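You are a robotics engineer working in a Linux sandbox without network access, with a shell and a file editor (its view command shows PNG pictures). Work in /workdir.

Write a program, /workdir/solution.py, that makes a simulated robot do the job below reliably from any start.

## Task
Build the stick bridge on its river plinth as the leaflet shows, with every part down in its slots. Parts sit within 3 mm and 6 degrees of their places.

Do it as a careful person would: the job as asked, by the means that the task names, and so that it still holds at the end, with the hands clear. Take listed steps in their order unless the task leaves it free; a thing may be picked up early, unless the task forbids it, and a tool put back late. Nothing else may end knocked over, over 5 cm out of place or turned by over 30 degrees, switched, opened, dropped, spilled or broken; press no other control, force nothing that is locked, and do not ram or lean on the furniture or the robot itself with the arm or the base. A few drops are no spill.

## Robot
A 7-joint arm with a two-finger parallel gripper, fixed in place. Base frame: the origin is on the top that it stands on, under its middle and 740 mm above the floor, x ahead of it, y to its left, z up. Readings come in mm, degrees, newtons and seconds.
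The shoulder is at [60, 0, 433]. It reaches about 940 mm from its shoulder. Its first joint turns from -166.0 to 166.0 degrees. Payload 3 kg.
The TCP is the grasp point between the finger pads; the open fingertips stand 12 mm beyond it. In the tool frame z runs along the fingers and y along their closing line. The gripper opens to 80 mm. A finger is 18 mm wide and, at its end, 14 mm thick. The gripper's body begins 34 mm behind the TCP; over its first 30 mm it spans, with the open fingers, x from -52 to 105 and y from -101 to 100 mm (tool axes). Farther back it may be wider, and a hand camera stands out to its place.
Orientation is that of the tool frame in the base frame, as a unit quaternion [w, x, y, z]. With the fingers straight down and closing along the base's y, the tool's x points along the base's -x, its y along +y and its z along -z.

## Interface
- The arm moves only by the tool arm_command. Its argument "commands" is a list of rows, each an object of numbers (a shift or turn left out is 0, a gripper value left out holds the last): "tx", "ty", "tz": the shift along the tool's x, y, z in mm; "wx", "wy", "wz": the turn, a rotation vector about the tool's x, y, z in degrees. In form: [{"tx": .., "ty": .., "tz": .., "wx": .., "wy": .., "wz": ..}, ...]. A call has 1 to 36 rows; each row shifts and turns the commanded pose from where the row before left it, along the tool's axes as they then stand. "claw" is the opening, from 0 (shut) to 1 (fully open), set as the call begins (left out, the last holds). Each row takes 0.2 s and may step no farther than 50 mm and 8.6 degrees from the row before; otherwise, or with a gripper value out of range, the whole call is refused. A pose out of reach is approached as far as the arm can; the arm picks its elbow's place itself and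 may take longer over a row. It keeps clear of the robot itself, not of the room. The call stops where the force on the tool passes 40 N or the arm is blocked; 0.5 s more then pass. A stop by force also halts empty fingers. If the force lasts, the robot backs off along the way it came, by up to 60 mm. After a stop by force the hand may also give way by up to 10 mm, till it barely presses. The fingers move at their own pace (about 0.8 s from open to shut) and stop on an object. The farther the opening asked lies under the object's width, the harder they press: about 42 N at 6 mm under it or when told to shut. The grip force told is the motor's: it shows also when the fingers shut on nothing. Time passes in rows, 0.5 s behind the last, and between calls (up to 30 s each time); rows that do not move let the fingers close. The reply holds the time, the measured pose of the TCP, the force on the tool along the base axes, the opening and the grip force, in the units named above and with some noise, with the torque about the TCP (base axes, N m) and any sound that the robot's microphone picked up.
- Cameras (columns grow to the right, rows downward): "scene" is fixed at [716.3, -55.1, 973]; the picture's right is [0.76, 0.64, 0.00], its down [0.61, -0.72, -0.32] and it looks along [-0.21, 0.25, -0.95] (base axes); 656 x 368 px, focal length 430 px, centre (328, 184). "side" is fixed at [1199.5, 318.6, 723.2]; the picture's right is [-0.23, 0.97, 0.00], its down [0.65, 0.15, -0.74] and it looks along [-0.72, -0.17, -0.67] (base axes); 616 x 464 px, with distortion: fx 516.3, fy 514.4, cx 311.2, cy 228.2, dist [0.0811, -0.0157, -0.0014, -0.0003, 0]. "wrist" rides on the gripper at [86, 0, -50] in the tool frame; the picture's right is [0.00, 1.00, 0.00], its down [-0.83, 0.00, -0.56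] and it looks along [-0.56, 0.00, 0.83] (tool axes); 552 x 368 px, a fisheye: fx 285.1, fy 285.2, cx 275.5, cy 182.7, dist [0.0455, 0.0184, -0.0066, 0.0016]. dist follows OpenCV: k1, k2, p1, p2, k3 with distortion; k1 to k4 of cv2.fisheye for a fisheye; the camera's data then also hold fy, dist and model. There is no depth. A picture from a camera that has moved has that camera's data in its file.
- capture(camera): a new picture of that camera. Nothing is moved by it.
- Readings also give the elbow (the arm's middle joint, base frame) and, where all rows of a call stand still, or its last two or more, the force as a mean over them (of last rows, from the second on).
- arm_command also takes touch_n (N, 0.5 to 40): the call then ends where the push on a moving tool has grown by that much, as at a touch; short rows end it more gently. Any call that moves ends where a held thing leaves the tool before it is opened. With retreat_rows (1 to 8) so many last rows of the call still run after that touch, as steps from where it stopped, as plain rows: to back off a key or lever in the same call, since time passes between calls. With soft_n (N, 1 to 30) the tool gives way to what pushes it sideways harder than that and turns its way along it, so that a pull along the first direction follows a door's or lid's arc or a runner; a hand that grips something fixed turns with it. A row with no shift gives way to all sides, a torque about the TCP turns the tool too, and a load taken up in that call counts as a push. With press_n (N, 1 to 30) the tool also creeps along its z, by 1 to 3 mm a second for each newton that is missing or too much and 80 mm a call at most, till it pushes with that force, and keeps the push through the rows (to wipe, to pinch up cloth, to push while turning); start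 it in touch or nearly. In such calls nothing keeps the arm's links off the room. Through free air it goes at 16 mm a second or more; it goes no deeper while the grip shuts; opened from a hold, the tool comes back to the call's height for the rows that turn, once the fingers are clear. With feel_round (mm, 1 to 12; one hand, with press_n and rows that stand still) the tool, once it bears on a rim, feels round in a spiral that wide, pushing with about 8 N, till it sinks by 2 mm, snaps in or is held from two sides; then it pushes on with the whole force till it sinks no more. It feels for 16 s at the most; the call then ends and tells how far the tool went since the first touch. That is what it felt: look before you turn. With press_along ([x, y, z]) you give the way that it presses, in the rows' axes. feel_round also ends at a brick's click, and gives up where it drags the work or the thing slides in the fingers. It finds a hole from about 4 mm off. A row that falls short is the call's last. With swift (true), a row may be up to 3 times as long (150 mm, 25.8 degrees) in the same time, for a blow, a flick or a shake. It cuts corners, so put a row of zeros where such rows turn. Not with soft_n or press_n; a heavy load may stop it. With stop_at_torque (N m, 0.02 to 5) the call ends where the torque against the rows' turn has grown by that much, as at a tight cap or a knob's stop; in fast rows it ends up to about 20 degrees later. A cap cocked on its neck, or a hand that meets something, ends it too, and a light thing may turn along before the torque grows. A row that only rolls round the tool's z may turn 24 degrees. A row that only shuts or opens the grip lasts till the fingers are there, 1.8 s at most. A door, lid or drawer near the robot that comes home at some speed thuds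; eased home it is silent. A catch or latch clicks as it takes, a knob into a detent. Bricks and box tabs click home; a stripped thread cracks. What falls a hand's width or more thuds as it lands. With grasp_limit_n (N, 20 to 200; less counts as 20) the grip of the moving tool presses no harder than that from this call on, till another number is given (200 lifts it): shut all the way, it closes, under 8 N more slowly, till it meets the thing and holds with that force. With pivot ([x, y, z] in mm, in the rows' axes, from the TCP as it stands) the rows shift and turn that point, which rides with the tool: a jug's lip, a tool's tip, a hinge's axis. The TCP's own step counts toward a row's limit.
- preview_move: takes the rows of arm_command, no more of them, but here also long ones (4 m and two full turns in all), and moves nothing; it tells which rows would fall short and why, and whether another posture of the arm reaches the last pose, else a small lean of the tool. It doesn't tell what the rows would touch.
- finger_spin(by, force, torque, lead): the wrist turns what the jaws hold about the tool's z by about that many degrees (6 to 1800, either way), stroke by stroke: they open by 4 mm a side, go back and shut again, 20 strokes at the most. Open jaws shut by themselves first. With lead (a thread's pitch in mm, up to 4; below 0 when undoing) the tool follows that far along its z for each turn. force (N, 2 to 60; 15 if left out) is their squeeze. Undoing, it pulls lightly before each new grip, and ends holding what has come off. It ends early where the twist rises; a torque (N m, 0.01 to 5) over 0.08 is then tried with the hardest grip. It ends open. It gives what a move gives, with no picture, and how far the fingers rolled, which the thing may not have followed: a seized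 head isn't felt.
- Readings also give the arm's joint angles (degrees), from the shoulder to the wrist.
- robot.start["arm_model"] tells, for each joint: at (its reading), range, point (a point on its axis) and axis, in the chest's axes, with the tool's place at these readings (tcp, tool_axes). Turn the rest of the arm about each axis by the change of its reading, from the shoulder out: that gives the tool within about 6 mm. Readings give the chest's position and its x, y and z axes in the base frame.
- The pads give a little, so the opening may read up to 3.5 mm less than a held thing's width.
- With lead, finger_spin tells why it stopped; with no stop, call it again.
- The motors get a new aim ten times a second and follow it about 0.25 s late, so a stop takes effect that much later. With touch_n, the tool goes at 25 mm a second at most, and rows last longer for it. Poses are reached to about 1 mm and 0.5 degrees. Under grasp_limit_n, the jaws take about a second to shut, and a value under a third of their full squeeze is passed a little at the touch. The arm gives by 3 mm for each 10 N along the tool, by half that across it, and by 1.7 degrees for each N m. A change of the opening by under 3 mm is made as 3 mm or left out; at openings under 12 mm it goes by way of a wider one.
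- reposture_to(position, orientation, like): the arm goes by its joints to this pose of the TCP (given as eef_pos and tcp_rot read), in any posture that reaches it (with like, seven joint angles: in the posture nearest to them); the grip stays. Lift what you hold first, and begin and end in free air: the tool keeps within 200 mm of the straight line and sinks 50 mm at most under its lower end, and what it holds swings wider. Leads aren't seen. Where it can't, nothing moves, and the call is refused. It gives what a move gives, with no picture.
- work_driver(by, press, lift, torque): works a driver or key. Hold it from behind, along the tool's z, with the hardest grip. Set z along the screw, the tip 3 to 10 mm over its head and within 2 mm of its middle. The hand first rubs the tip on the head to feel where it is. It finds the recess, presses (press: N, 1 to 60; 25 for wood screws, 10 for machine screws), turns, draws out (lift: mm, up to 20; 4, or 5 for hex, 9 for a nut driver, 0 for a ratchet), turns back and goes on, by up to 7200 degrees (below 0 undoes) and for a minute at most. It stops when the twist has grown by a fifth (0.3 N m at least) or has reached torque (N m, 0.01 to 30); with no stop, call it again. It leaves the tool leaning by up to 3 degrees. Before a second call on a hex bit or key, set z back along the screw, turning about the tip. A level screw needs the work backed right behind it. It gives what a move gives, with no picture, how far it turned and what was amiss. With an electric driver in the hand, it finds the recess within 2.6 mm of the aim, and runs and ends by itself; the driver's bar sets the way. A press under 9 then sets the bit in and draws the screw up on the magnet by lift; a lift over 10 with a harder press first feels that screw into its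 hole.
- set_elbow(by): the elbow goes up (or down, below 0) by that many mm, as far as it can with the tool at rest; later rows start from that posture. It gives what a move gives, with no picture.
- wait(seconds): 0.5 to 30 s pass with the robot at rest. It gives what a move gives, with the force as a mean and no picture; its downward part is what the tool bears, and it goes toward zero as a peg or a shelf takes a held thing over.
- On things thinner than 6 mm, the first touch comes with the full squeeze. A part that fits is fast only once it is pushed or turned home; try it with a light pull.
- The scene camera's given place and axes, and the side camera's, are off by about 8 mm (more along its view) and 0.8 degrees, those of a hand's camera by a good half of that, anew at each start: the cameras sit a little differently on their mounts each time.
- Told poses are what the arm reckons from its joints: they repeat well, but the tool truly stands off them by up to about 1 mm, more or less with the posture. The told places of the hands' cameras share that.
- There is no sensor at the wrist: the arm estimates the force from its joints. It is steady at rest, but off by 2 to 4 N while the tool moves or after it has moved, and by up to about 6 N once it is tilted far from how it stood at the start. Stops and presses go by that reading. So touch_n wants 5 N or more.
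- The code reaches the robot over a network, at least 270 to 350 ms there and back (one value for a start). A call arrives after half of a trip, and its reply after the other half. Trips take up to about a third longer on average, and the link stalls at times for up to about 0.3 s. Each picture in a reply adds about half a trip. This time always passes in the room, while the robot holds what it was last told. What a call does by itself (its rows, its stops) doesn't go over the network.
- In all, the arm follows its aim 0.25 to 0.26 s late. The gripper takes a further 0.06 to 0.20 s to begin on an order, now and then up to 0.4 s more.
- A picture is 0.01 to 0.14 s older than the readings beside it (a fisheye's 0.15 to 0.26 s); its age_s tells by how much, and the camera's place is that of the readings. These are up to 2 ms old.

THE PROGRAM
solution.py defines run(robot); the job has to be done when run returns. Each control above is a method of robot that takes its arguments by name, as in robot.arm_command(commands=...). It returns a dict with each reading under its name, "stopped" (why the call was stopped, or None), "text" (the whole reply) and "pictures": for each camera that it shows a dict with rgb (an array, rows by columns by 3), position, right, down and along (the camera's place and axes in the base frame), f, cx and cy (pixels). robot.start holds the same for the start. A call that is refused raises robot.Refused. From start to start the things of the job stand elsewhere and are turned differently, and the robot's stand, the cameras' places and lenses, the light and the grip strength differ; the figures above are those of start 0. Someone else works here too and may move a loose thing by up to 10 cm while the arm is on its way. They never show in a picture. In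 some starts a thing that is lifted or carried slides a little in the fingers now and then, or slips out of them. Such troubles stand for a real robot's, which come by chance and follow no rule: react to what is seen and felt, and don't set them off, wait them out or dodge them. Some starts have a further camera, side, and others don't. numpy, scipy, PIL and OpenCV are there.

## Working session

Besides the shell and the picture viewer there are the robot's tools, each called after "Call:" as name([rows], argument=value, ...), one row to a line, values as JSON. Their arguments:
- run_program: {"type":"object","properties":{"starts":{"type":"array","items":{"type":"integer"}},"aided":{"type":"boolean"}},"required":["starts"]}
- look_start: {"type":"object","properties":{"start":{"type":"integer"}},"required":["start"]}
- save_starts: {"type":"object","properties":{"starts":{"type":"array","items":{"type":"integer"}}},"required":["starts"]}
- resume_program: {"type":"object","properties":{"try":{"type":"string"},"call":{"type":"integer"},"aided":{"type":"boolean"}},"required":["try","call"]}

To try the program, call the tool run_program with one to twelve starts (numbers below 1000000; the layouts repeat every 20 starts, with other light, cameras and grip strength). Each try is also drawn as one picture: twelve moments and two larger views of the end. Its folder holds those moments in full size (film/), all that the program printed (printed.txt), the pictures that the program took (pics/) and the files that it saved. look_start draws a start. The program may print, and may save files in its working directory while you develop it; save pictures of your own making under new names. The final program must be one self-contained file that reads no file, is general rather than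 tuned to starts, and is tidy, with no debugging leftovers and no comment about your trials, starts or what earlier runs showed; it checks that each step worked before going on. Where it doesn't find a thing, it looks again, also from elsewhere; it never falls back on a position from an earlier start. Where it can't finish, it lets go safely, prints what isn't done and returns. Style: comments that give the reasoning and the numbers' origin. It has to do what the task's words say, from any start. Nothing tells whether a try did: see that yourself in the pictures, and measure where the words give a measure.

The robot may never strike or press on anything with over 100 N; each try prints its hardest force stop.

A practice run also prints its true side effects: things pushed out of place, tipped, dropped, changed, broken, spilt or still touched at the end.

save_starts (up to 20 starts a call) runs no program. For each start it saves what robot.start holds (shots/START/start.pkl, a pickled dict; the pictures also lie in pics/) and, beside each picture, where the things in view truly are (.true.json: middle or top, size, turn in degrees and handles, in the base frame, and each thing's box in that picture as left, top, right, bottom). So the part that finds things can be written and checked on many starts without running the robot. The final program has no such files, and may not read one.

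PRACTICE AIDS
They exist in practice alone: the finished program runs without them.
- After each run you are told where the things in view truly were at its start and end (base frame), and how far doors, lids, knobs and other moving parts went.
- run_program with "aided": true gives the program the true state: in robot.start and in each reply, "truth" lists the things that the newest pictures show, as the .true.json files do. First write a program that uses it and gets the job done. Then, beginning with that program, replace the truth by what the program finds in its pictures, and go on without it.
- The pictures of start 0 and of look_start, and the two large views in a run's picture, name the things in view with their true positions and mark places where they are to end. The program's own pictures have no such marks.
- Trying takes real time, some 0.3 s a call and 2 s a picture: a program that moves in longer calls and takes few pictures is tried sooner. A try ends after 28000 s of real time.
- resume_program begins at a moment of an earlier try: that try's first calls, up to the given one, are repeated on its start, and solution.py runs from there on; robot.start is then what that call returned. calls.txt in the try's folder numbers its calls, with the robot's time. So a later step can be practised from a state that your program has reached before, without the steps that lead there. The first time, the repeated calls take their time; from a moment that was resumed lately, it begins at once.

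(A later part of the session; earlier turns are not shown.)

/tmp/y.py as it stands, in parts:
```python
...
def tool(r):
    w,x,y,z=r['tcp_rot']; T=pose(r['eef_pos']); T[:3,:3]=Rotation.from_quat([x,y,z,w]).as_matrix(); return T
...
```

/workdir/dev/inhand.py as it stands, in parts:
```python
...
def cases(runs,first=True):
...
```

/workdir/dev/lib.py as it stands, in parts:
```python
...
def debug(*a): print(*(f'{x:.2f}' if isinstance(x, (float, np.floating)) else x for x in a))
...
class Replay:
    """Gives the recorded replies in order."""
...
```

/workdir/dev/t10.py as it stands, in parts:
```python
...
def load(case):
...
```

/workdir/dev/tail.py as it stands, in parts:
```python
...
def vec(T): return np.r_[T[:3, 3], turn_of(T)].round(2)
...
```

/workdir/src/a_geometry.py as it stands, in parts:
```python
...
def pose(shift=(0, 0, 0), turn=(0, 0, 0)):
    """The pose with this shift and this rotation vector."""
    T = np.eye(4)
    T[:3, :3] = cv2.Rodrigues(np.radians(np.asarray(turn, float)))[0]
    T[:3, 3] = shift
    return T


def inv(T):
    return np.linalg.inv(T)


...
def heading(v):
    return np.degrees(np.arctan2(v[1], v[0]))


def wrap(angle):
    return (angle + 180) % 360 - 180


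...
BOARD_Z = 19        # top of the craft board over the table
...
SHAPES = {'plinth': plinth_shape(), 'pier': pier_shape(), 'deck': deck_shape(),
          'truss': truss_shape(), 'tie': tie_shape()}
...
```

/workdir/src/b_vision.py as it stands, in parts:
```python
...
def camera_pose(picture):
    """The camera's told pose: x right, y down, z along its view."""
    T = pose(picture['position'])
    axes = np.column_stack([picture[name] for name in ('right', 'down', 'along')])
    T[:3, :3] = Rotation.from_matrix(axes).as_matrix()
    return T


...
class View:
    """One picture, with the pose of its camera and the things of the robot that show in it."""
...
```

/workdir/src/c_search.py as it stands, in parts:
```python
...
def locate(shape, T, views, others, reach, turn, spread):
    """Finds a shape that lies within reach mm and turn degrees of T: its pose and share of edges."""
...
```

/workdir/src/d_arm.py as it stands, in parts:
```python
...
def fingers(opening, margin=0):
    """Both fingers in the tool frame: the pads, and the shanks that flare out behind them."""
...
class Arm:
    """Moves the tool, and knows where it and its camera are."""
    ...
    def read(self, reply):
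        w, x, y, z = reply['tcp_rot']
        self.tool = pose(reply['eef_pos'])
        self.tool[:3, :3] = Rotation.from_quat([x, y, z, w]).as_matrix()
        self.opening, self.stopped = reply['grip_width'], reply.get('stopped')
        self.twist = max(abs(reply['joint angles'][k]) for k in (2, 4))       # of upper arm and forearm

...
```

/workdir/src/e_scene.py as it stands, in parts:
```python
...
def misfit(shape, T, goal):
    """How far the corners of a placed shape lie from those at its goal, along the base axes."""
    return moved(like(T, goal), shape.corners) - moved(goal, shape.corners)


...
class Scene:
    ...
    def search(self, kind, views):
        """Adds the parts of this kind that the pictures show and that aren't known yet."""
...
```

```bash
cd /workdir; cat src/a_geometry.py; cat dev/t21.py; cat dev/lib.py; cat dev/inhand.py; cat dev/tail.py
```

```text
"""Builds the stick bridge in the leaflet's order: piers, decks, trusses, ties.

The kit's fits have about 0.5 mm of play and 1 mm bevels, while the hand camera's told place is
several mm off. So the program first measures the camera's mount against the plinth, and then
measures every part by fitting the edges of its model to pictures: where it lies, how it sits in
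the fingers, where its slots are, and where it has ended up.

Lengths are in mm and angles in degrees. A pose is a 4 x 4 matrix, in the base frame unless said.
"""
import collections
import contextlib
import functools
import itertools

import cv2
import numpy as np
from scipy.ndimage import map_coordinates, maximum_filter1d
from scipy.optimize import least_squares
from scipy.spatial import ConvexHull
from scipy.spatial.transform import Rotation


# ------------------------------------------------------------------------------------------ poses

def pose(shift=(0, 0, 0), turn=(0, 0, 0)):
    """The pose with this shift and this rotation vector."""
    T = np.eye(4)
    T[:3, :3] = cv2.Rodrigues(np.radians(np.asarray(turn, float)))[0]
    T[:3, 3] = shift
    return T


def inv(T):
    return np.linalg.inv(T)


def moved(T, points):
    return points @ T[:3, :3].T + T[:3, 3]


def turn_of(T):
    return Rotation.from_matrix(T[:3, :3]).as_rotvec(degrees=True)


def heading(v):
    return np.degrees(np.arctan2(v[1], v[0]))


def wrap(angle):
    return (angle + 180) % 360 - 180


def unit(v):
    return v / (np.linalg.norm(v, axis=-1, keepdims=True) + 1e-12)


def raised(T, dz):
    return pose((0, 0, dz)) @ T


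def apart(A, B):
    """Distance and angle between two poses."""
    return np.linalg.norm(A[:3, 3] - B[:3, 3]), np.linalg.norm(turn_of(inv(A) @ B))


def between(A, B, share):
    """The pose that lies this share of the way from A to B."""
    T = A @ pose(turn=share * turn_of(inv(A) @ B))
    T[:3, 3] = A[:3, 3] + share * (B[:3, 3] - A[:3, 3])
    return T


def tool_pose(place, yaw, lean=0):
    """Fingers down, the camera looking toward the heading yaw; a lean over 0 lifts the camera."""
    return pose(place, (0, 0, yaw)) @ pose(turn=(0, 180 + lean, 0))


def yaw_of(tool):
    return heading(tool[:3, 1]) - 90


def pose_name(T):
    return f'({T[0, 3]:.0f}, {T[1, 3]:.0f}, {T[2, 3]:.0f})'


def either_way(most, step):
    """0 first, then steps of this size up to most on both sides."""
    return sorted(np.arange(-(most // step), most // step + 1) * step, key=abs)


HALF_TURN = pose(turn=(0, 0, 180))
EQUALS = np.eye(4), HALF_TURN       # the turns that leave a part looking the same
RANDOM = np.random.default_rng(0)


# ----------------------------------------------------------------------------------------- shapes

def prism(outline, axis, low, high):
    """The corners of a convex outline that is drawn out along an axis."""
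    outline = np.array(outline, float)
    return np.vstack([np.insert(outline, axis, end, axis=1) for end in (low, high)])


def box(x, y, z):
    return np.array(list(itertools.product(x, y, z)), float)


def rounded(half_length, radius, middle=0):
    """The outline of a stick with round ends."""
    arc = np.radians(np.linspace(-90, 90, 7))
    return [(side * (half_length - radius + radius * np.cos(a)), middle + radius * np.sin(a))
            for side in (1, -1) for a in arc]


def both_sides(axis, *solids):
    mirror = np.where(np.arange(3) == axis, -1, 1)
    return [*solids, *(solid * mirror for solid in solids)]


class Shape:
    """A union of convex solids, with points along its edges for fitting and for clearance tests.

    marks are further edges that show in a picture: pairs of end points on a face that looks up.
    """

    def __init__(self, solids, marks=(), spacing=2.5):
        hulls = [ConvexHull(solid) for solid in solids]
        faces = [np.unique(hull.equations.round(6), axis=0) for hull in hulls]
        most = max(map(len, faces))
        self.planes = np.array([np.resize(f, (most, 4)) for f in faces], np.float32)
        self.corners = np.vstack(solids)
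        self.low, self.high = self.corners.min(0), self.corners.max(0)
        self.middle = (self.low + self.high) / 2
        self.radius = np.linalg.norm(self.high - self.middle)

        def along(a, b, count):
            return a + (b - a) * (np.arange(count)[:, None] + 0.5) / count

        def edge(a, b, *normals):
            """Short edges get closer points: they alone tell where a long part lies lengthwise."""
            length = np.linalg.norm(b - a)
            count = int(min(length, 1.6 * np.sqrt(length)) + 0.9)
            return [np.r_[point, unit(b - a), *normals] for point in along(a, b, count)]

        rows, skins = [], []
        for hull in hulls:
            skins.append([hull.points])
            for i, corner in itertools.product(range(len(hull.simplices)), range(3)):
                j = hull.neighbors[i, corner]
                one, other = hull.equations[i, :3], hull.equations[j, :3]
                if i < j and one @ other < 0.9999:
                    a, b = hull.points[np.delete(hull.simplices[i], corner)]
                    rows += edge(a, b, one, other)
                    skins[-1].append(along(a, b, int(np.linalg.norm(b - a) / spacing)))
        self.outlines = [np.vstack(skin) for skin in skins]
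        self.skin, rows = np.vstack(self.outlines), np.array(rows)
        # An edge that another solid covers or continues is no edge of the whole.
        at, one, other = rows[:, :3], rows[:, 6:9], rows[:, 9:]
        free = np.all([self.distance(at + 0.2 * unit(way)) > 0
                       for way in (one + other, one - other, other - one)], axis=0)
        rows = rows[free]
        sharp = np.sum(rows[:, 6:9] * rows[:, 9:], axis=1) < 0.5
        up = (0, 0, 1)
        drawn = [row for a, b in marks for row in edge(np.array(a), np.array(b), up, up)]
        self.sharp = np.r_[sharp, np.ones(len(drawn), bool)]
        rows = np.vstack([rows, *drawn])
        self.points, self.tangents, self.normals = rows[:, :3], rows[:, 3:6], rows[:, 6:]
        # Points in the shape and 4 to 8 mm around it, for testing a picture's colours against it.
        scatter = RANDOM.uniform(self.low - 8, self.high + 8, (20000, 3))
        outside = self.distance(scatter)
        self.inner, self.around = scatter[outside < -0.8][:150], scatter[np.abs(outside - 6) < 2][:150]

    def distance(self, points):
        """How far points lie outside (a lower bound; below 0 inside)."""
        sides = self.planes[..., :3] @ points.T.astype(np.float32) + self.planes[..., 3:]
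        return sides.max(1).min(0)

    def hides(self, eye, points):
        """Whether the shape lies between the eye and each point."""
        start = (self.planes[..., :3] @ eye + self.planes[..., 3])[..., None].astype(np.float32)
        rate = self.planes[..., :3] @ (points - eye).T.astype(np.float32)
        cut = -start / np.where(np.abs(rate) < 1e-6, 1e-6, rate)
        enter = np.where(rate <= -1e-6, cut, 0).max(1)
        leave = np.where(rate > -1e-6, cut, 1).min(1)
        return (enter < leave).any(0)


def clearance(shape, T, other, other_T):
    """The gap between two placed shapes; a gap of over 20 mm is not worked out."""
    gap = 50.0
    if np.linalg.norm(moved(T, shape.middle) - moved(other_T, other.middle)) \
            > shape.radius + other.radius + gap:
        return gap
    into = inv(other_T) @ T
    for solid, points in ((other, moved(into, shape.skin)), (shape, moved(inv(into), other.skin))):
        near = np.all((points > solid.low - 20) & (points < solid.high + 20), axis=1)
        gap = min(gap, solid.distance(points[near]).min() if near.any() else 20.0)
    return gap


def overlap(shape, T, other, other_T):
    """Whether two placed shapes take up the same room, by more than a fit's error."""
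    return np.mean(other.distance(moved(inv(other_T) @ T, shape.inner)) < 0) > 0.1


# ---------------------------------------------------------------------------------------- the kit
# The sizes are those of the kit's parts, measured in close pictures to about 0.3 mm. Each part has
# x along it, y across it and z up, and looks the same after a half turn about z.

MODEL_ERROR = 0.3
BOARD_Z = 19        # top of the craft board over the table
BAY = 57            # the trusses' bay: ties are one bay apart and piers two
TRUSS_Y = 33        # middle of the piers' slots
POCKET_Z = 4        # floor of the plinth's pockets over its foot
PIER_SEAT = 30      # decks and trusses rest this high on a pier
TRUSS_TOP = 61.5    # top chord's top over the bottom chord's underside
TIE_TEETH = 7       # a tie's teeth reach this far under its stick


def plinth_shape():
    bank = prism([(125.5, 4), (125.5, 10), (126.5, 11), (145, 11), (145, 4)], 1, -55, 55)
    water = prism([(11.5, 4), (11.5, 10), (12.5, 11), (101.5, 11), (102.5, 10), (102.5, 4)],
                  1, -43.5, 43.5)
    rail = prism([(42.5, 4), (42.5, 10), (43.5, 11), (55, 11), (55, 4)], 0, -126.5, 126.5)
    marks = [((x * 125.7, y * 44, 11.01), (x * 125.7, y * 54, 11.01))      # green meets blue
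             for x in (1, -1) for y in (1, -1)]
    for middle, side in itertools.product((-2 * BAY, 0, 2 * BAY), (1, -1)):  # the pockets' floors
        marks += [((middle - 10, side * 42.45, 4.01), (middle + 10, side * 42.45, 4.01)),
                  ((middle + side * 11.45, -41, 4.01), (middle + side * 11.45, 41, 4.01))]
    return Shape([box((-145, 145), (-55, 55), (0, 4)), *both_sides(0, bank, water),
                  *both_sides(1, rail)], marks, spacing=3)


def pier_shape():
    outer = prism([(36.5, 30), (36.5, 39), (37.5, 40), (42, 40), (42, 30)], 1, -11, 11)
    inner = prism([(26, 30), (26, 39), (27, 40), (28.5, 40), (29.5, 39), (29.5, 30)], 1, -11, 11)
    rib = prism([(-1.5, 30), (-1.5, 35), (-0.7, 36), (0.7, 36), (1.5, 35), (1.5, 30)], 0, -26, 26)
    return Shape([box((-42, 42), (-11, 11), (0, 30)), rib, *both_sides(0, outer, inner)], spacing=2)


def deck_shape():
    runner = box((-54.8, 54.8), (16, 25), (0, 6))
    joints = [((x, -6, 8.01), (x, 6, 8.01)) for x in range(-45, 46, 10)]     # between its planks
    return Shape([box((-54.8, 54.8), (-25, 25), (6, 8)), *both_sides(1, runner)], joints)


def truss_shape():
    """Its origin is on the underside of the bottom chord; two lugs hang 6 mm below that."""
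    top = TRUSS_TOP
    chords = [prism(rounded(127, 4.5, 4.5), 1, 1, 3), prism(rounded(90, 4.5, top - 4.5), 1, 1, 3)]
    braces = [prism([(foot - 4.6, 4.5), (foot + 4.6, 4.5), (head + 4.6, top - 4.5),
                     (head - 4.6, top - 4.5)], 1, -1, 1)
              for foot, head in BAY * np.array([(0, 0.5), (1, 0.5), (1, 1.5), (2, 1.5)])]
    lug = (6.7, top), (6.7, 65), (8.7, 67), (12, 67), (12, top)
    lugs = [prism([(x + side * u, z) for u, z in lug], 1, -3, 3)
            for x, side in ((0, 1), (BAY, -1), (BAY, 1))]
    hanging = prism([(12, 0), (12, -3), (15, -6), (18, -6), (18, 0)], 1, -3, 3)
    feet = [((x + side * u, -3, top + 0.01), (x + side * u, 3, top + 0.01))
            for x in (-BAY, 0, BAY) for side in (1, -1) for u in (6.7, 12)]
    return Shape([*both_sides(1, *chords), *both_sides(0, *braces, *lugs, hanging)], feet)


def tie_shape():
    inner = prism([(22, 7), (22, 0), (26.5, 0), (29.5, 3), (29.5, 7)], 1, -6, 6)
    outer = prism([(44, 7), (44, 0), (39.5, 0), (36.5, 3), (36.5, 7)], 1, -6, 6)
    return Shape([prism(rounded(48, 6), 2, 7, 13), *both_sides(0, inner, outer)], spacing=1.5)


SHAPES = {'plinth': plinth_shape(), 'pier': pier_shape(), 'deck': deck_shape(),
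          'truss': truss_shape(), 'tie': tie_shape()}
# The board, with the four cleats that hold the plinth, in the plinth's frame.
BOARD = Shape([box((-370, 370), (-195, 105), (-BOARD_Z, 0)),
               *both_sides(0, box((146, 154), (-22, 22), (0, 6))),
               *both_sides(1, box((-22, 22), (56, 64), (0, 6)))], spacing=10)
# Decks and trusses come on racks that are fixed to the board; each is in the frame of its part.
RACKS = {'deck': Shape(both_sides(0, box((39, 45), (-25, 25), (-8, 0)))),
         'truss': Shape(both_sides(0, box((72, 88), (-11, 11), (-8, 9))))}
RACK_Z, RACK_TOP = BOARD_Z + 8, BOARD_Z + 17      # where a part rests in a rack, and the racks' top
LEAFLET_TOP = 265                                 # it stands on the table, behind the board


def over_board(points, margin):
    """Whether points, in the plinth's frame, lie over the board grown by a margin."""
    return np.all(((points > BOARD.low - margin) & (points < BOARD.high + margin))[..., :2], -1)
from lib import *
import lib
for run in sys.argv[1:]:
    R=Replay(run); B=Builder(R); sc=B.scene
    ov=sc.find_plinth(); print(run,'overview',vec(sc.plinth))
    old=lib.locate; S=[]
    def loc(*a):
        r=old(*a); S.append(r); return r
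    lib.locate=loc
    views=sc.calibrate(ov); lib.locate=old
    for (T,s),v in zip(S,views):
        m,sh=fit_group(sc.built(),sc.plinth,[v],[],(2,2,2,.5,.5,1))
        print('  sight',T[:3,3].round(1),round(heading(T[:3,0]),2),round(s,2),'after',vec(inv(sc.plinth)@m@sc.plinth),round(sh,2))
    v=views[-1]; m,sh=fit_group(sc.built(),sc.plinth,[v],[],(2,2,2,.5,.5,1)); print('  overview after',vec(inv(sc.plinth)@m@sc.plinth),round(sh,2))
import glob,pickle,sys,time,json
exec(''.join(open(f).read() for f in sorted(glob.glob('/workdir/src/*.py'))))
def overlay(view,things,sc=3,crop=None,g=0.8,others=()):
    im=cv2.resize(np.clip((view.picture['rgb'][...,::-1]/255.)**g*255,0,255).astype(np.uint8),None,fx=sc,fy=sc,interpolation=cv2.INTER_CUBIC)
    for i,(sh,T) in enumerate(things):
        p,t=view.edges(sh,T,list(things)+list(others))
        if not len(p): continue
        at,n=view.across(p,t,T); m,c=view.match(at,n,1.5)
        for a,nn,mm,cc in zip(at,n,m,c):
            q=(a+0.5)*sc-0.5; tt=nn[::-1]*(1,-1)*sc*0.8
            col=(0,255,0) if abs(mm)<0.5 and cc>.5 else (255,255,0) if abs(mm)<1 and cc>.5 else (255,0,255)
            cv2.line(im,tuple(((q-tt)*16).astype(int)),tuple(((q+tt)*16).astype(int)),col,1,cv2.LINE_AA,4)
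    for sh,T in view.blockers:
        for a in view.pixels(sh.points,T): cv2.circle(im,tuple((a*sc).astype(int)),1,(0,0,255),-1)
    if crop: im=im[crop[2]*sc:crop[3]*sc,crop[0]*sc:crop[1]*sc]
    return im
def grid(ims,cols):
    h=max(i.shape[0] for i in ims);w=max(i.shape[1] for i in ims)
    ims=[cv2.copyMakeBorder(i,0,h-i.shape[0],0,w-i.shape[1],0) for i in ims]
    while len(ims)%cols: ims.append(np.zeros_like(ims[0]))
    return np.vstack([np.hstack(ims[i:i+cols]) for i in range(0,len(ims),cols)])
def vec(T): return np.r_[T[:3,3],turn_of(T)].round(2)
np.set_printoptions(suppress=True,linewidth=200)
def debug(*a): print(*(f'{x:.2f}' if isinstance(x, (float, np.floating)) else x for x in a))
def keep(*a): pass
class End(Exception): pass
class Replay:
    """Gives the recorded replies in order."""
    class Refused(Exception): pass
    def __init__(s,run,upto=10**9):
        s.start,s.log,s.kept=pickle.load(open(glob.glob(f'/workdir/runs/{run:03d}_*/log.pkl' if isinstance(run,int) else f'/workdir/runs/{run}/log.pkl')[0],'rb')); s.i=0; s.upto=upto
    def __getattr__(s,name):
        def call(**kw):
            if s.i>=min(len(s.log),s.upto): raise End()
            n,k,r=s.log[s.i]; s.i+=1
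            if n!=name: raise End(f'call {s.i}: {name} but log has {n}')
            return r
        return call
def kept(run,ids=None,sc=2):
    R=Replay(run); ims=[]
    for i,C,th in R.kept:
        if ids is None or i in ids:
            p=list(R.log[i-1][2]['pictures'].values())[0]
            im=overlay(View(p,C),[(SHAPES[k],T) for k,T in th],sc); cv2.putText(im,str(i),(5,25),0,0.9,(0,0,255),2); ims.append(im)
    return ims
def pics(run,ids,sc=1):
    R=Replay(run); ims=[]
    for i in ids:
        im=cv2.resize(list(R.log[i-1][2]['pictures'].values())[0]['rgb'][...,::-1],None,fx=sc,fy=sc,interpolation=cv2.INTER_CUBIC); cv2.putText(im,str(i),(5,25),0,0.9,(0,0,255),2); ims.append(im)
    return ims
from lib import *
import re
def mount_of(run,R):
    txt=open(f'/workdir/runs/{run}/debug.txt').read()
    x=np.array(re.search(r'calibrated \[([^\]]*)\]',txt).group(1).split(),float)
    return Arm(R).told_mount @ pose(x[:3],x[3:6]), txt
def cases(runs,first=True):
  for run in runs:
    R=Replay(run); mount,txt=mount_of(run,R)
    takes=[(int(m.group(1)),m.group(2),np.array(m.group(3).split(),float)) for m in re.finditer(r'\[(\d+)\] TAKE (\w+) at \([^)]*\) \[([^\]]*)\]',txt)]
    looks={int(m.group(1)):float(m.group(2)) for m in re.finditer(r'\[(\d+)\] (?:SLIDE|  in hand) \w+ \[[^\]]*\] ([\d.]+)',txt)}
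    last=None
    for i,C,th in R.kept:
        if i not in looks: continue
        at,kind,v=[t for t in takes if t[0]<i][-1]
        if last==at and first: continue
        last=at; on_part=pose(v[:3],v[3:]); tool=C@inv(mount)
        op=[x[2]['grip_width'] for x in R.log[:i] if 'grip_width' in x[2]][-1]
        j=min((n for n,(k,T) in enumerate(th) if k==kind),key=lambda n:np.linalg.norm(th[n][1][:3,3]-(tool@inv(on_part))[:3,3]))
        yield dict(name=f'{run[:3]}_{run[9:]}/{i}',kind=kind,on_part=on_part,tool=tool,C=C,op=op,pic=R.log[i-1][2]['pictures']['wrist'],true=th[j][1],others=th[:j]+th[j+1:],share=looks[i])
if __name__=='__main__':
    runs=[r.split('/')[-1] for r in sorted(glob.glob('/workdir/runs/03[056]_*')) if r[-3:] not in ('312','304')]
    cs=list(cases(runs)); pickle.dump(cs,open('/tmp/inhand.pkl','wb')); print(collections.Counter(c['kind'] for c in cs))


# ---- development aids
import pickle, time, traceback
np.set_printoptions(suppress=True, linewidth=200, precision=2)
LOG, KEPT, QUIET = [], [], ('TAKE', 'SLIDE', 'HUNT')
def vec(T): return np.r_[T[:3, 3], turn_of(T)].round(2)
def debug(*a):
    line = [f'[{len(LOG)}]', *(f'{x:.2f}' if isinstance(x, (float, np.floating)) else x for x in a)]
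    with open('debug.txt', 'a') as f: print(*line, file=f)
    if str(a[0]).isupper() and a[0] not in QUIET: print(*line)
def keep(views, things):
    names = {id(s): k for k, s in SHAPES.items()}
    for view in views:
        at = next(i + 1 for i, (n, k, r) in enumerate(LOG) if n == 'capture' and any(p is view.picture for p in r['pictures'].values()))
        KEPT.append((at, view.camera.copy(), [(names[id(s)], T.copy()) for s, T in things]))
class Recorder:
    def __init__(self, robot):
        self.robot, self.start, self.Refused = robot, robot.start, robot.Refused
    def __getattr__(self, name):
        def call(**kw):
            r = getattr(self.robot, name)(**kw)
            LOG.append((name, kw, r))
            if name not in ('capture', 'preview_move') and (r.get('stopped') or 'sound' in r.get('text', '')):
                debug('     !', name, str(r.get('stopped'))[:60], r.get('sound', ''), r.get('ft_force'))
            return r
        return call
plain_run = run
def run(robot):
    t0 = time.process_time()
    try:
        plain_run(Recorder(robot))
    except Exception:
        print(traceback.format_exc())
    ts = [r['t'] for n, k, r in LOG if 't' in r]
    print('calls', len(LOG), 'pictures', sum(n == 'capture' for n, k, r in LOG), 'previews', sum(n == 'preview_move' for n, k, r in LOG), 't', ts[-1:], 'cpu', round(time.process_time() - t0))
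    pickle.dump((robot.start, LOG, KEPT), open('log.pkl', 'wb'))
```

```bash
cd /workdir/dev; ls ../runs | tail -20; python3 t21.py 040_start435 2>&1 | tail -12; ls ../runs/040_start435; grep -n "registered" ../runs/040_start435/debug.txt | head -40
```

```text
036_start311
036_start312
037_start304
038_start304
039_start404
039_start406
039_start411
039_start412
040_start420
040_start421
040_start423
040_start427
040_start429
040_start431
040_start432
040_start434
040_start435
040_start436
040_start438
040_start439
040_start435 overview [534.7  160.28  12.95  -0.13  -0.15   0.27]
calibrated [ 0.85526312  1.67079747 -4.12741011 -0.39128166  0.82358489 -0.86710864 -4.61478837 -0.04235087  0.54424163 -0.04271968 -0.15704106  1.10319337] 0.80 (530, 160, 20) -178.62
  sight [533.4 161.3  13.3] 0.23 0.96 after [-0.29  0.5  -1.28  0.1  -0.26  0.02] 0.96
  sight [530.4 165.3  14.3] 0.29 0.97 after [-0.   -0.14 -0.36  0.43 -0.11 -0.05] 0.97
  sight [530.  155.8  15.6] 0.3 0.98 after [ 0.55 -0.09  0.93 -0.32 -0.12 -0.04] 0.98
  sight [528.1 158.   15.3] 0.22 0.93 after [-0.05  0.5   0.47  0.21  0.09  0.03] 0.93
  overview after [ 1.96  0.44 -1.47  0.01 -0.42 -0.05] 0.99
calls.txt
debug.txt
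film
film.png
log.pkl
pics
printed.txt
solution.py
20:[53]   registered [-0.62 -2.06 -1.4  -0.08 -0.04  0.06] 0.93
23:[59]   registered [-0.91 -2.04 -1.67 -0.06 -0.04  0.07] 0.86
26:[64]   registered [-0.72 -2.43 -1.48 -0.1  -0.05  0.04] 0.94
27:[64]   registered [-1.07 -2.46 -0.9  -0.12  0.04  0.01] 0.87
42:[102]   registered [ 1.42  3.3  -0.97  0.15 -0.09  0.16] 0.78
43:[102]   registered [-0.58  3.32 -0.9   0.19  0.07  0.03] 0.84
44:[102]   registered [-0.93  1.52 -1.51  0.08  0.09 -0.07] 0.79
45:[102]   registered [ 1.51  2.26 -0.9   0.12 -0.01  0.01] 0.87
50:[114]   registered [-0.03  1.83 -0.83  0.09  0.13  0.04] 0.89
52:[116]   registered [-0.36  2.09 -1.16  0.11  0.14  0.05] 0.88
56:[123]   registered [-0.45  1.93 -0.76  0.05  0.16  0.03] 0.86
59:[128]   registered [-0.26  2.13 -0.99  0.09  0.12  0.08] 0.85
60:[128]   registered [-0.76  2.69 -0.62  0.1   0.03  0.16] 0.84
66:[142]   registered [-0.11  2.64 -1.11  0.07  0.05  0.05] 0.85
68:[144]   registered [-0.06  2.51 -1.06  0.07  0.04  0.06] 0.85
71:[150]   registered [ 0.04  2.28 -0.92  0.03  0.05  0.12] 0.85
74:[155]   registered [-0.27  2.46 -1.21  0.1   0.06  0.09] 0.83
75:[155]   registered [-0.77  2.95 -0.83  0.13  0.    0.19] 0.81
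81:[169]   registered [-0.06  0.33 -0.31  0.    0.01 -0.02] 0.34
86:[173]   registered [-0.07 -0.69 -0.84 -0.01  0.02  0.03] 0.36
90:[175]   registered [-0.25  0.02  0.15 -0.    0.02  0.03] 0.31
95:[182]   registered [-0.24  0.05 -0.59  0.    0.02  0.02] 0.35
99:[184]   registered [-0.17 -0.11 -0.   -0.    0.02  0.01] 0.33
104:[188]   registered [-0.59 -1.3  -0.18 -0.01  0.04 -0.04] 0.39
108:[190]   registered [-0.29  0.45  0.18  0.    0.02 -0.05] 0.31
113:[197]   registered [-0.36 -1.16 -0.07  0.    0.01  0.02] 0.36
117:[199]   registered [-0.49 -0.86  0.87 -0.01  0.03 -0.15] 0.37
122:[206]   registered [-0.03 -0.12 -0.62 -0.    0.03 -0.02] 0.32
126:[208]   registered [-0.01  0.31 -0.19  0.01  0.01 -0.02] 0.31
131:[215]   registered [ 0.09  0.   -0.77 -0.    0.02  0.04] 0.35
136:[239]   registered [ 0.32 -1.29 -1.14 -0.05 -0.05  0.18] 0.81
137:[239]   registered [ 0.72 -2.8  -1.36 -0.12  0.06  0.03] 0.73
138:[239]   registered [ 2.24 -1.09 -0.99 -0.09 -0.17  0.22] 0.74
139:[239]   registered [ 2.55 -1.95 -1.02 -0.12 -0.07  0.17] 0.76
146:[253]   registered [ 0.23 -0.09 -0.23 -0.    0.    0.02] 0.34
151:[260]   registered [ 0.36 -0.05 -0.7  -0.    0.02  0.03] 0.34
155:[262]   registered [-0.39 -0.74  1.01 -0.    0.04 -0.11] 0.36
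160:[269]   registered [ 0.39  0.14 -0.6   0.01  0.01  0.08] 0.31
164:[271]   registered [-0.2  -0.8   1.01 -0.    0.04 -0.06] 0.37
169:[275]   registered [-0.26 -1.44  0.11 -0.    0.02 -0.02] 0.40
```

```bash
cd /workdir/dev; cat > t22.py <<'E'
from lib import *
import lib, re
lib.debug=lambda *a:None
out={}
for run in sorted(glob.glob('/workdir/runs/03[569]_*')+glob.glob('/workdir/runs/040_*')):
    run=run.split('/')[-1]
    R=Replay(run); A=Arm(R); txt=open(f'/workdir/runs/{run}/debug.txt').read()
    m=re.search(r'\[(\d+)\] calibrated \[([^\]]*)\] ([\d.]+) \(([^)]*)\) (\S+)',txt)
    at=int(m.group(1)); x=np.array(m.group(2).split(),float); P=pose(np.array(m.group(4).split(','),float),(0,0,float(m.group(5))))
    mount=A.told_mount@pose(x[:3],x[3:6])
    caps=[i for i,(n,k,r) in enumerate(R.log) if n=='capture' and k['camera']=='wrist']
    before=[i for i in caps if i<at][-5:]; after=[i for i in caps if i>=at][:2]
    S=[]
    for i in before+after:
        p=R.log[i][2]['pictures']['wrist']; tool=camera_pose(p)@inv(A.told_mount)
        v=View(p,tool@mount,tool,[(fingers(80,1),tool)])
        T,s=locate(SHAPES['plinth'],P,[v],[],8,1.5,(5,5,8,1,1,2))
        S.append((camera_pose(p),inv(v.camera)@T,s,tool))
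    out[run]=(S,x,P)
    print(run,float(m.group(5)),[round(s[2],2) for s in S],flush=True)
pickle.dump(out,open('/tmp/cal.pkl','wb'))
E
python3 t22.py | tail -45
```

```text
035_start262 45.32 [np.float64(0.98), np.float64(0.87), np.float64(0.97), np.float64(0.96), np.float64(0.87), np.float64(0.9), np.float64(0.99)]
035_start263 -134.84 [np.float64(0.99), np.float64(0.87), np.float64(0.97), np.float64(0.95), np.float64(0.89), np.float64(0.94), np.float64(0.84)]
035_start267 -135.04 [np.float64(0.98), np.float64(0.87), np.float64(0.95), np.float64(0.88), np.float64(0.87), np.float64(0.95), np.float64(0.83)]
035_start275 179.78 [np.float64(0.99), np.float64(0.98), np.float64(0.98), np.float64(0.99), np.float64(0.92), np.float64(0.79), np.float64(0.88)]
036_start300 45.06 [np.float64(0.98), np.float64(0.86), np.float64(0.96), np.float64(0.97), np.float64(0.9), np.float64(0.9), np.float64(0.99)]
036_start301 -134.78 [np.float64(0.98), np.float64(0.88), np.float64(0.95), np.float64(0.95), np.float64(0.84), np.float64(0.95), np.float64(0.8)]
036_start302 45.22 [np.float64(0.98), np.float64(0.87), np.float64(0.95), np.float64(0.95), np.float64(0.88), np.float64(0.88), np.float64(0.98)]
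036_start303 -134.56 [np.float64(0.98), np.float64(0.87), np.float64(0.96), np.float64(0.96), np.float64(0.89), np.float64(0.91), np.float64(0.82)]
036_start304 45.1 [np.float64(0.99), np.float64(0.88), np.float64(0.97), np.float64(0.96), np.float64(0.87), np.float64(0.9), np.float64(0.99)]
036_start306 -0.31 [np.float64(0.99), np.float64(0.88), np.float64(0.94), np.float64(0.94), np.float64(0.93), np.float64(0.89), np.float64(0.97)]
036_start307 -135.17 [np.float64(0.98), np.float64(0.91), np.float64(0.94), np.float64(0.91), np.float64(0.87), np.float64(0.95), np.float64(0.78)]
036_start308 -134.97 [np.float64(0.99), np.float64(0.87), np.float64(0.97), np.float64(0.97), np.float64(0.85), np.float64(0.95), np.float64(0.79)]
036_start309 90.13 [np.float64(0.99), np.float64(0.87), np.float64(0.98), np.float64(0.97), np.float64(0.87), np.float64(0.9), np.float64(0.99)]
036_start310 -134.99 [np.float64(0.98), np.float64(0.9), np.float64(0.95), np.float64(0.96), np.float64(0.86), np.float64(0.97), np.float64(0.79)]
036_start311 90.24 [np.float64(1.0), np.float64(0.88), np.float64(0.97), np.float64(0.96), np.float64(0.92), np.float64(0.92), np.float64(0.99)]
036_start312 90.67 [np.float64(0.99), np.float64(0.87), np.float64(0.99), np.float64(0.98), np.float64(0.92), np.float64(0.91), np.float64(0.99)]
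039_start404 45.25 [np.float64(0.99), np.float64(0.87), np.float64(0.96), np.float64(0.96), np.float64(0.88), np.float64(0.88), np.float64(0.98)]
039_start406 -0.35 [np.float64(0.99), np.float64(0.89), np.float64(0.96), np.float64(0.96), np.float64(0.88), np.float64(0.88), np.float64(0.98)]
039_start411 90.24 [np.float64(0.99), np.float64(0.87), np.float64(0.97), np.float64(0.95), np.float64(0.91), np.float64(0.91), np.float64(0.99)]
039_start412 90.01 [np.float64(0.99), np.float64(0.87), np.float64(0.96), np.float64(0.95), np.float64(0.91), np.float64(0.9), np.float64(0.99)]
040_start420 44.86 [np.float64(0.98), np.float64(0.86), np.float64(0.96), np.float64(0.97), np.float64(0.89), np.float64(0.9), np.float64(0.99)]
040_start421 -134.98 [np.float64(0.98), np.float64(0.86), np.float64(0.96), np.float64(0.97), np.float64(0.84), np.float64(0.96), np.float64(0.79)]
040_start423 -134.86 [np.float64(0.99), np.float64(0.89), np.float64(0.98), np.float64(0.95), np.float64(0.92), np.float64(0.96), np.float64(0.85)]
040_start427 -135.1 [np.float64(0.98), np.float64(0.87), np.float64(0.96), np.float64(0.91), np.float64(0.86), np.float64(0.96), np.float64(0.81)]
040_start429 89.88 [np.float64(0.99), np.float64(0.88), np.float64(0.98), np.float64(0.96), np.float64(0.9), np.float64(0.9), np.float64(0.99)]
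040_start431 89.68 [np.float64(0.99), np.float64(0.88), np.float64(0.98), np.float64(0.97), np.float64(0.91), np.float64(0.91), np.float64(0.99)]
040_start432 89.9 [np.float64(0.99), np.float64(0.86), np.float64(0.98), np.float64(0.97), np.float64(0.93), np.float64(0.91), np.float64(0.99)]
040_start434 -0.12 [np.float64(0.99), np.float64(0.88), np.float64(0.94), np.float64(0.95), np.float64(0.87), np.float64(0.88), np.float64(0.97)]
040_start435 -178.62 [np.float64(0.99), np.float64(0.96), np.float64(0.97), np.float64(0.98), np.float64(0.93), np.float64(0.77), np.float64(0.85)]
040_start436 90.17 [np.float64(0.99), np.float64(0.87), np.float64(0.98), np.float64(0.96), np.float64(0.88), np.float64(0.91), np.float64(0.99)]
040_start438 -0.14 [np.float64(0.99), np.float64(0.86), np.float64(0.95), np.float64(0.96), np.float64(0.86), np.float64(0.87), np.float64(0.98)]
040_start439 45.05 [np.float64(0.99), np.float64(0.87), np.float64(0.98), np.float64(0.96), np.float64(0.92), np.float64(0.9), np.float64(0.99)]
```

```bash
cd /workdir/dev; cat > t23.py <<'E'
from lib import *
D=pickle.load(open('/tmp/cal.pkl','rb'))
shape=SHAPES['plinth']
def solve(S,P,w=1):
    P=pose((*P[:2,3],BOARD_Z),(0,0,heading(P[:3,0])))
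    spread = np.array([6, 6, 6, 0.7, 0.7, 0.7, 10, 10, 0.3, 0.1, 0.1, 2])
    def res(x):
        return np.concatenate([w*misfit(shape,C@rel, C@inv(C@pose(x[:3],x[3:6]))@P@pose(x[6:9],x[9:]))[:8].ravel() for C,rel,s,t in S]+[x/spread])
    r=least_squares(res,np.zeros(12),loss='soft_l1'); x=r.x
    return x,P@pose(x[6:9],x[9:]),np.sqrt(np.mean((res(x)[:-12]/w)**2))
E=[]
for run,(S,x0,P) in D.items():
    true=round(heading(P[:3,0])/45)*45
    row=[wrap(heading(P[:3,0])-true)]
    for sub,w in (([1,2,3,4],1),([0,1,2,3,4],1),([1,2,3,4,5,6],1),([0,1,2,3,4,5,6],1),([1,2,3,4],.4)):
        x,Q,rms=solve([S[i] for i in sub],P,w); row.append(wrap(heading(Q[:3,0])-true))
    E.append(row); print(run,np.round(row,2),round(rms,2))
print(np.sqrt(np.mean(np.square(E),0)).round(2),np.abs(E).max(0).round(2))
E
python3 t23.py
```

```text
035_start262 [ 0.32  0.11  0.31 -0.02  0.02  0.01] 0.25
035_start263 [ 0.16  0.    0.06  0.17  0.15 -0.14] 0.2
035_start267 [-0.04  0.04  0.06  0.22  0.21 -0.01] 0.3
035_start275 [-0.22 -0.08 -0.05 -0.05 -0.06  0.06] 0.25
036_start300 [ 0.06  0.01  0.13 -0.06 -0.03 -0.04] 0.17
036_start301 [ 0.22  0.09  0.12  0.19  0.18 -0.13] 0.24
036_start302 [0.22 0.18 0.17 0.02 0.02 0.2 ] 0.24
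036_start303 [0.44 0.31 0.14 0.23 0.21 0.17] 0.3
036_start304 [0.1  0.19 0.25 0.02 0.03 0.18] 0.23
036_start306 [-0.31 -0.25 -0.23 -0.1  -0.11 -0.23] 0.32
036_start307 [-0.17 -0.18 -0.06  0.34  0.32 -0.14] 0.24
036_start308 [0.03 0.06 0.12 0.17 0.16 0.05] 0.25
036_start309 [ 0.13  0.01  0.1  -0.22 -0.22 -0.09] 0.56
036_start310 [0.01 0.08 0.1  0.22 0.2  0.14] 0.23
036_start311 [ 0.24 -0.01  0.16 -0.    0.02  0.05] 0.26
036_start312 [0.67 0.65 0.56 0.2  0.18 0.35] 0.8
039_start404 [ 0.25  0.38  0.4  -0.04 -0.02  0.27] 0.24
039_start406 [-0.35  0.04  0.06 -0.09 -0.07 -0.12] 0.28
039_start411 [ 0.24  0.19  0.31 -0.03 -0.01  0.33] 0.21
039_start412 [ 0.01 -0.14 -0.05 -0.03 -0.02 -0.21] 0.27
040_start420 [-0.14  0.09  0.17  0.06  0.07  0.11] 0.17
040_start421 [0.02 0.15 0.15 0.33 0.31 0.18] 0.3
040_start423 [0.14 0.   0.07 0.16 0.16 0.1 ] 0.3
040_start427 [-0.1  -0.02  0.11  0.26  0.25  0.1 ] 0.23
040_start429 [-0.12 -0.01  0.07  0.02  0.05  0.05] 0.25
040_start431 [-0.32 -0.19 -0.06 -0.13 -0.13 -0.04] 0.31
040_start432 [-0.1  -0.02  0.06 -0.12 -0.11  0.1 ] 0.21
040_start434 [-0.12 -0.24 -0.05 -0.14 -0.13 -0.21] 0.35
040_start435 [1.38 1.22 0.92 0.07 0.09 0.88] 0.55
040_start436 [ 0.17  0.2   0.23 -0.1  -0.09  0.18] 0.22
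040_start438 [-0.14 -0.11 -0.06 -0.12 -0.1  -0.15] 0.28
040_start439 [ 0.05  0.05  0.14 -0.03  0.    0.08] 0.21
[0.33 0.28 0.25 0.15 0.15 0.22] [1.38 1.22 0.92 0.34 0.32 0.88]
```

```bash
cd /workdir/dev; cat >> t23.py <<'E'
for run in ('036_start309','036_start312','040_start435','040_start432'):
    S,x0,P=D[run]; x,Q,rms=solve(S,P); print(run,x.round(2))
    for C,rel,s,t in S: print('   ',vec(inv(Q)@C@pose(x[:3],x[3:6])@rel), vec(t)[:3])
    R=Replay(run); p=R.start['pictures']['wrist']; print({k:v for k,v in p.items() if k in('f','fy','cx','cy','dist','age_s')})
    print([ (r['joint angles']) for n,k,r in R.log[:25] if n=='capture' and 'joint angles' in r][:5])
E
python3 t23.py | tail -40
```

```text
036_start309 [ 3.29 -5.91  3.77 -0.19  0.65  0.16  0.09  0.26 -0.23 -0.01  0.04 -0.35]
    [ 0.44  0.23 -0.16  0.13 -0.05 -0.06] [249.98 421.4  339.94]
    [-0.2  -0.07 -0.71  0.01 -0.04  0.02] [260.7  430.09 169.88]
    [-0.6  -0.12 -1.07  0.27  0.19 -0.08] [260.56 428.33 169.79]
    [-0.13 -0.33  0.7  -0.29 -0.11 -0.12] [262.32 428.61 150.47]
    [ 0.51  0.46  0.27 -0.19 -0.06  0.16] [260.85 427.7  169.85]
    [-0.95 -0.16 -0.52  0.02  0.4  -0.01] [266.65 666.17 198.93]
    [ 0.95  0.06  0.76 -0.04 -0.14  0.11] [279.79 225.36 199.03]
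{'f': 285.1, 'cx': 275.5, 'cy': 182.7, 'fy': 285.2, 'dist': array([ 0.0455,  0.0184, -0.0066,  0.0016]), 'age_s': 0.194}
[]
036_start312 [ 1.7  -3.27  3.05  0.19  0.24 -0.25 -0.19 -0.12 -0.98 -0.02  0.06 -0.49]
    [ 0.21  0.3  -0.8   0.07 -0.12 -0.2 ] [319.91 413.55 339.84]
    [-0.29 -0.32 -1.1  -0.08 -0.07 -0.05] [310.35 424.4  169.49]
    [-0.84  0.16 -0.99  0.2   0.14 -0.15] [310.16 424.95 169.73]
    [-0.01 -0.6   0.96 -0.41 -0.16  0.16] [309.26 425.83 149.3 ]
    [ 0.74  0.38  1.06 -0.26 -0.16  0.17] [309.82 426.71 170.56]
    [-0.81 -0.08 -0.25 -0.23  0.24  0.1 ] [314.59 670.37 199.16]
    [1.22 0.19 0.55 0.07 0.09 0.  ] [336.59 229.81 199.89]
{'f': 285.1, 'cx': 275.5, 'cy': 182.7, 'fy': 285.2, 'dist': array([ 0.0455,  0.0184, -0.0066,  0.0016]), 'age_s': 0.193}
[]
040_start435 [ 4.72  2.49 -4.33 -0.06 -0.19  0.08  0.27 -0.77  0.03  0.06  0.09 -1.29]
    [-0.32 -0.27 -1.18 -0.02  0.17  0.05] [528.9  151.2  339.65]
    [ 0.55  1.12 -0.39  0.29  0.22 -0.03] [534.42 161.94 170.75]
    [ 0.8  -1.04 -0.16 -0.1  -0.04  0.07] [532.   160.09 169.85]
    [0.03 0.65 1.11 0.23 0.06 0.09] [536.01 161.53 149.66]
    [-0.26  0.04  1.15  0.04 -0.06 -0.06] [533.66 159.42 169.78]
    [-0.44 -0.33  0.25  0.32  0.02 -0.12] [269.51 234.4  198.65]
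    [-0.19 -0.03 -0.78  0.45 -0.12  0.04] [744.62 253.71 200.15]
{'f': 285.1, 'cx': 275.5, 'cy': 182.7, 'fy': 285.2, 'dist': array([ 0.0455,  0.0184, -0.0066,  0.0016]), 'age_s': 0.183}
[]
040_start432 [-0.91 -3.19 -4.93 -0.24  0.09  0.5   0.36  0.56 -0.1  -0.    0.04 -0.01]
    [ 0.28  0.14 -0.23 -0.4  -0.05 -0.05] [323.72 427.28 339.75]
    [-0.07 -0.15  0.29 -0.09  0.03  0.07] [309.35 421.13 169.93]
    [-0.06  0.06  0.19  0.28 -0.08 -0.06] [306.52 420.36 169.78]
    [-0.01  0.17  0.18 -0.1   0.02  0.1 ] [309.33 421.06 150.45]
    [ 0.04  0.66  0.01  0.05 -0.03  0.15] [308.74 420.26 170.48]
    [-0.55 -0.53 -1.19  0.21  0.43 -0.17] [315.28 669.9  199.5 ]
    [ 0.3  -0.33 -0.07  0.09  0.01 -0.03] [329.4  227.5  199.21]
{'f': 285.1, 'cx': 275.5, 'cy': 182.7, 'fy': 285.2, 'dist': array([ 0.0455,  0.0184, -0.0066,  0.0016]), 'age_s': 0.229}
[]
```

```bash
cd /workdir/dev; cat > t24.py <<'E'
exec(open('t23.py').read().split('E=[]')[0])
import inhand
E=[]
for run,(S,x0,P) in D.items():
    told=inv(S[0][3])@S[0][0]
    cs=[c for c in inhand.cases([run]) if c['kind'] in('pier','tie','deck') and c['share']>0.6]
    row=[]
    for x in (x0,solve(S[1:5],P)[0],solve(S[:5],P)[0],solve(S,P)[0],solve(S,P,.5)[0]):
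        m=told@pose(x[:3],x[3:6])
        row.append(np.median([vec(m@inv(c['C'])@c['true']@c['on_part']) for c in cs],0))
    E.append(row)
E=np.array(E); print(E.mean(0).round(2)); print(E.std(0).round(2)); print(np.abs(E).max(0).round(2))
E
python3 t24.py
```

```text
[[ 0.09  0.12 -0.15  0.03  0.03 -0.07]
 [ 0.28  0.3   0.14  0.07 -0.01 -0.06]
 [ 0.28  0.29  0.12  0.05 -0.01 -0.13]
 [ 0.41  0.45  0.06  0.1  -0.02 -0.03]
 [ 0.45  0.47 -0.1   0.11 -0.02 -0.03]]
[[0.24 0.28 0.41 0.09 0.21 0.21]
 [0.55 0.53 0.48 0.09 0.2  0.18]
 [0.56 0.53 0.47 0.1  0.2  0.14]
 [0.56 0.55 0.54 0.09 0.22 0.17]
 [0.56 0.56 0.5  0.09 0.22 0.17]]
[[0.57 1.02 1.16 0.19 0.39 0.8 ]
 [1.56 1.13 1.1  0.24 0.38 0.63]
 [1.6  1.36 1.04 0.26 0.38 0.35]
 [1.56 1.55 1.28 0.32 0.42 0.55]
 [1.56 1.54 1.16 0.34 0.43 0.53]]
```

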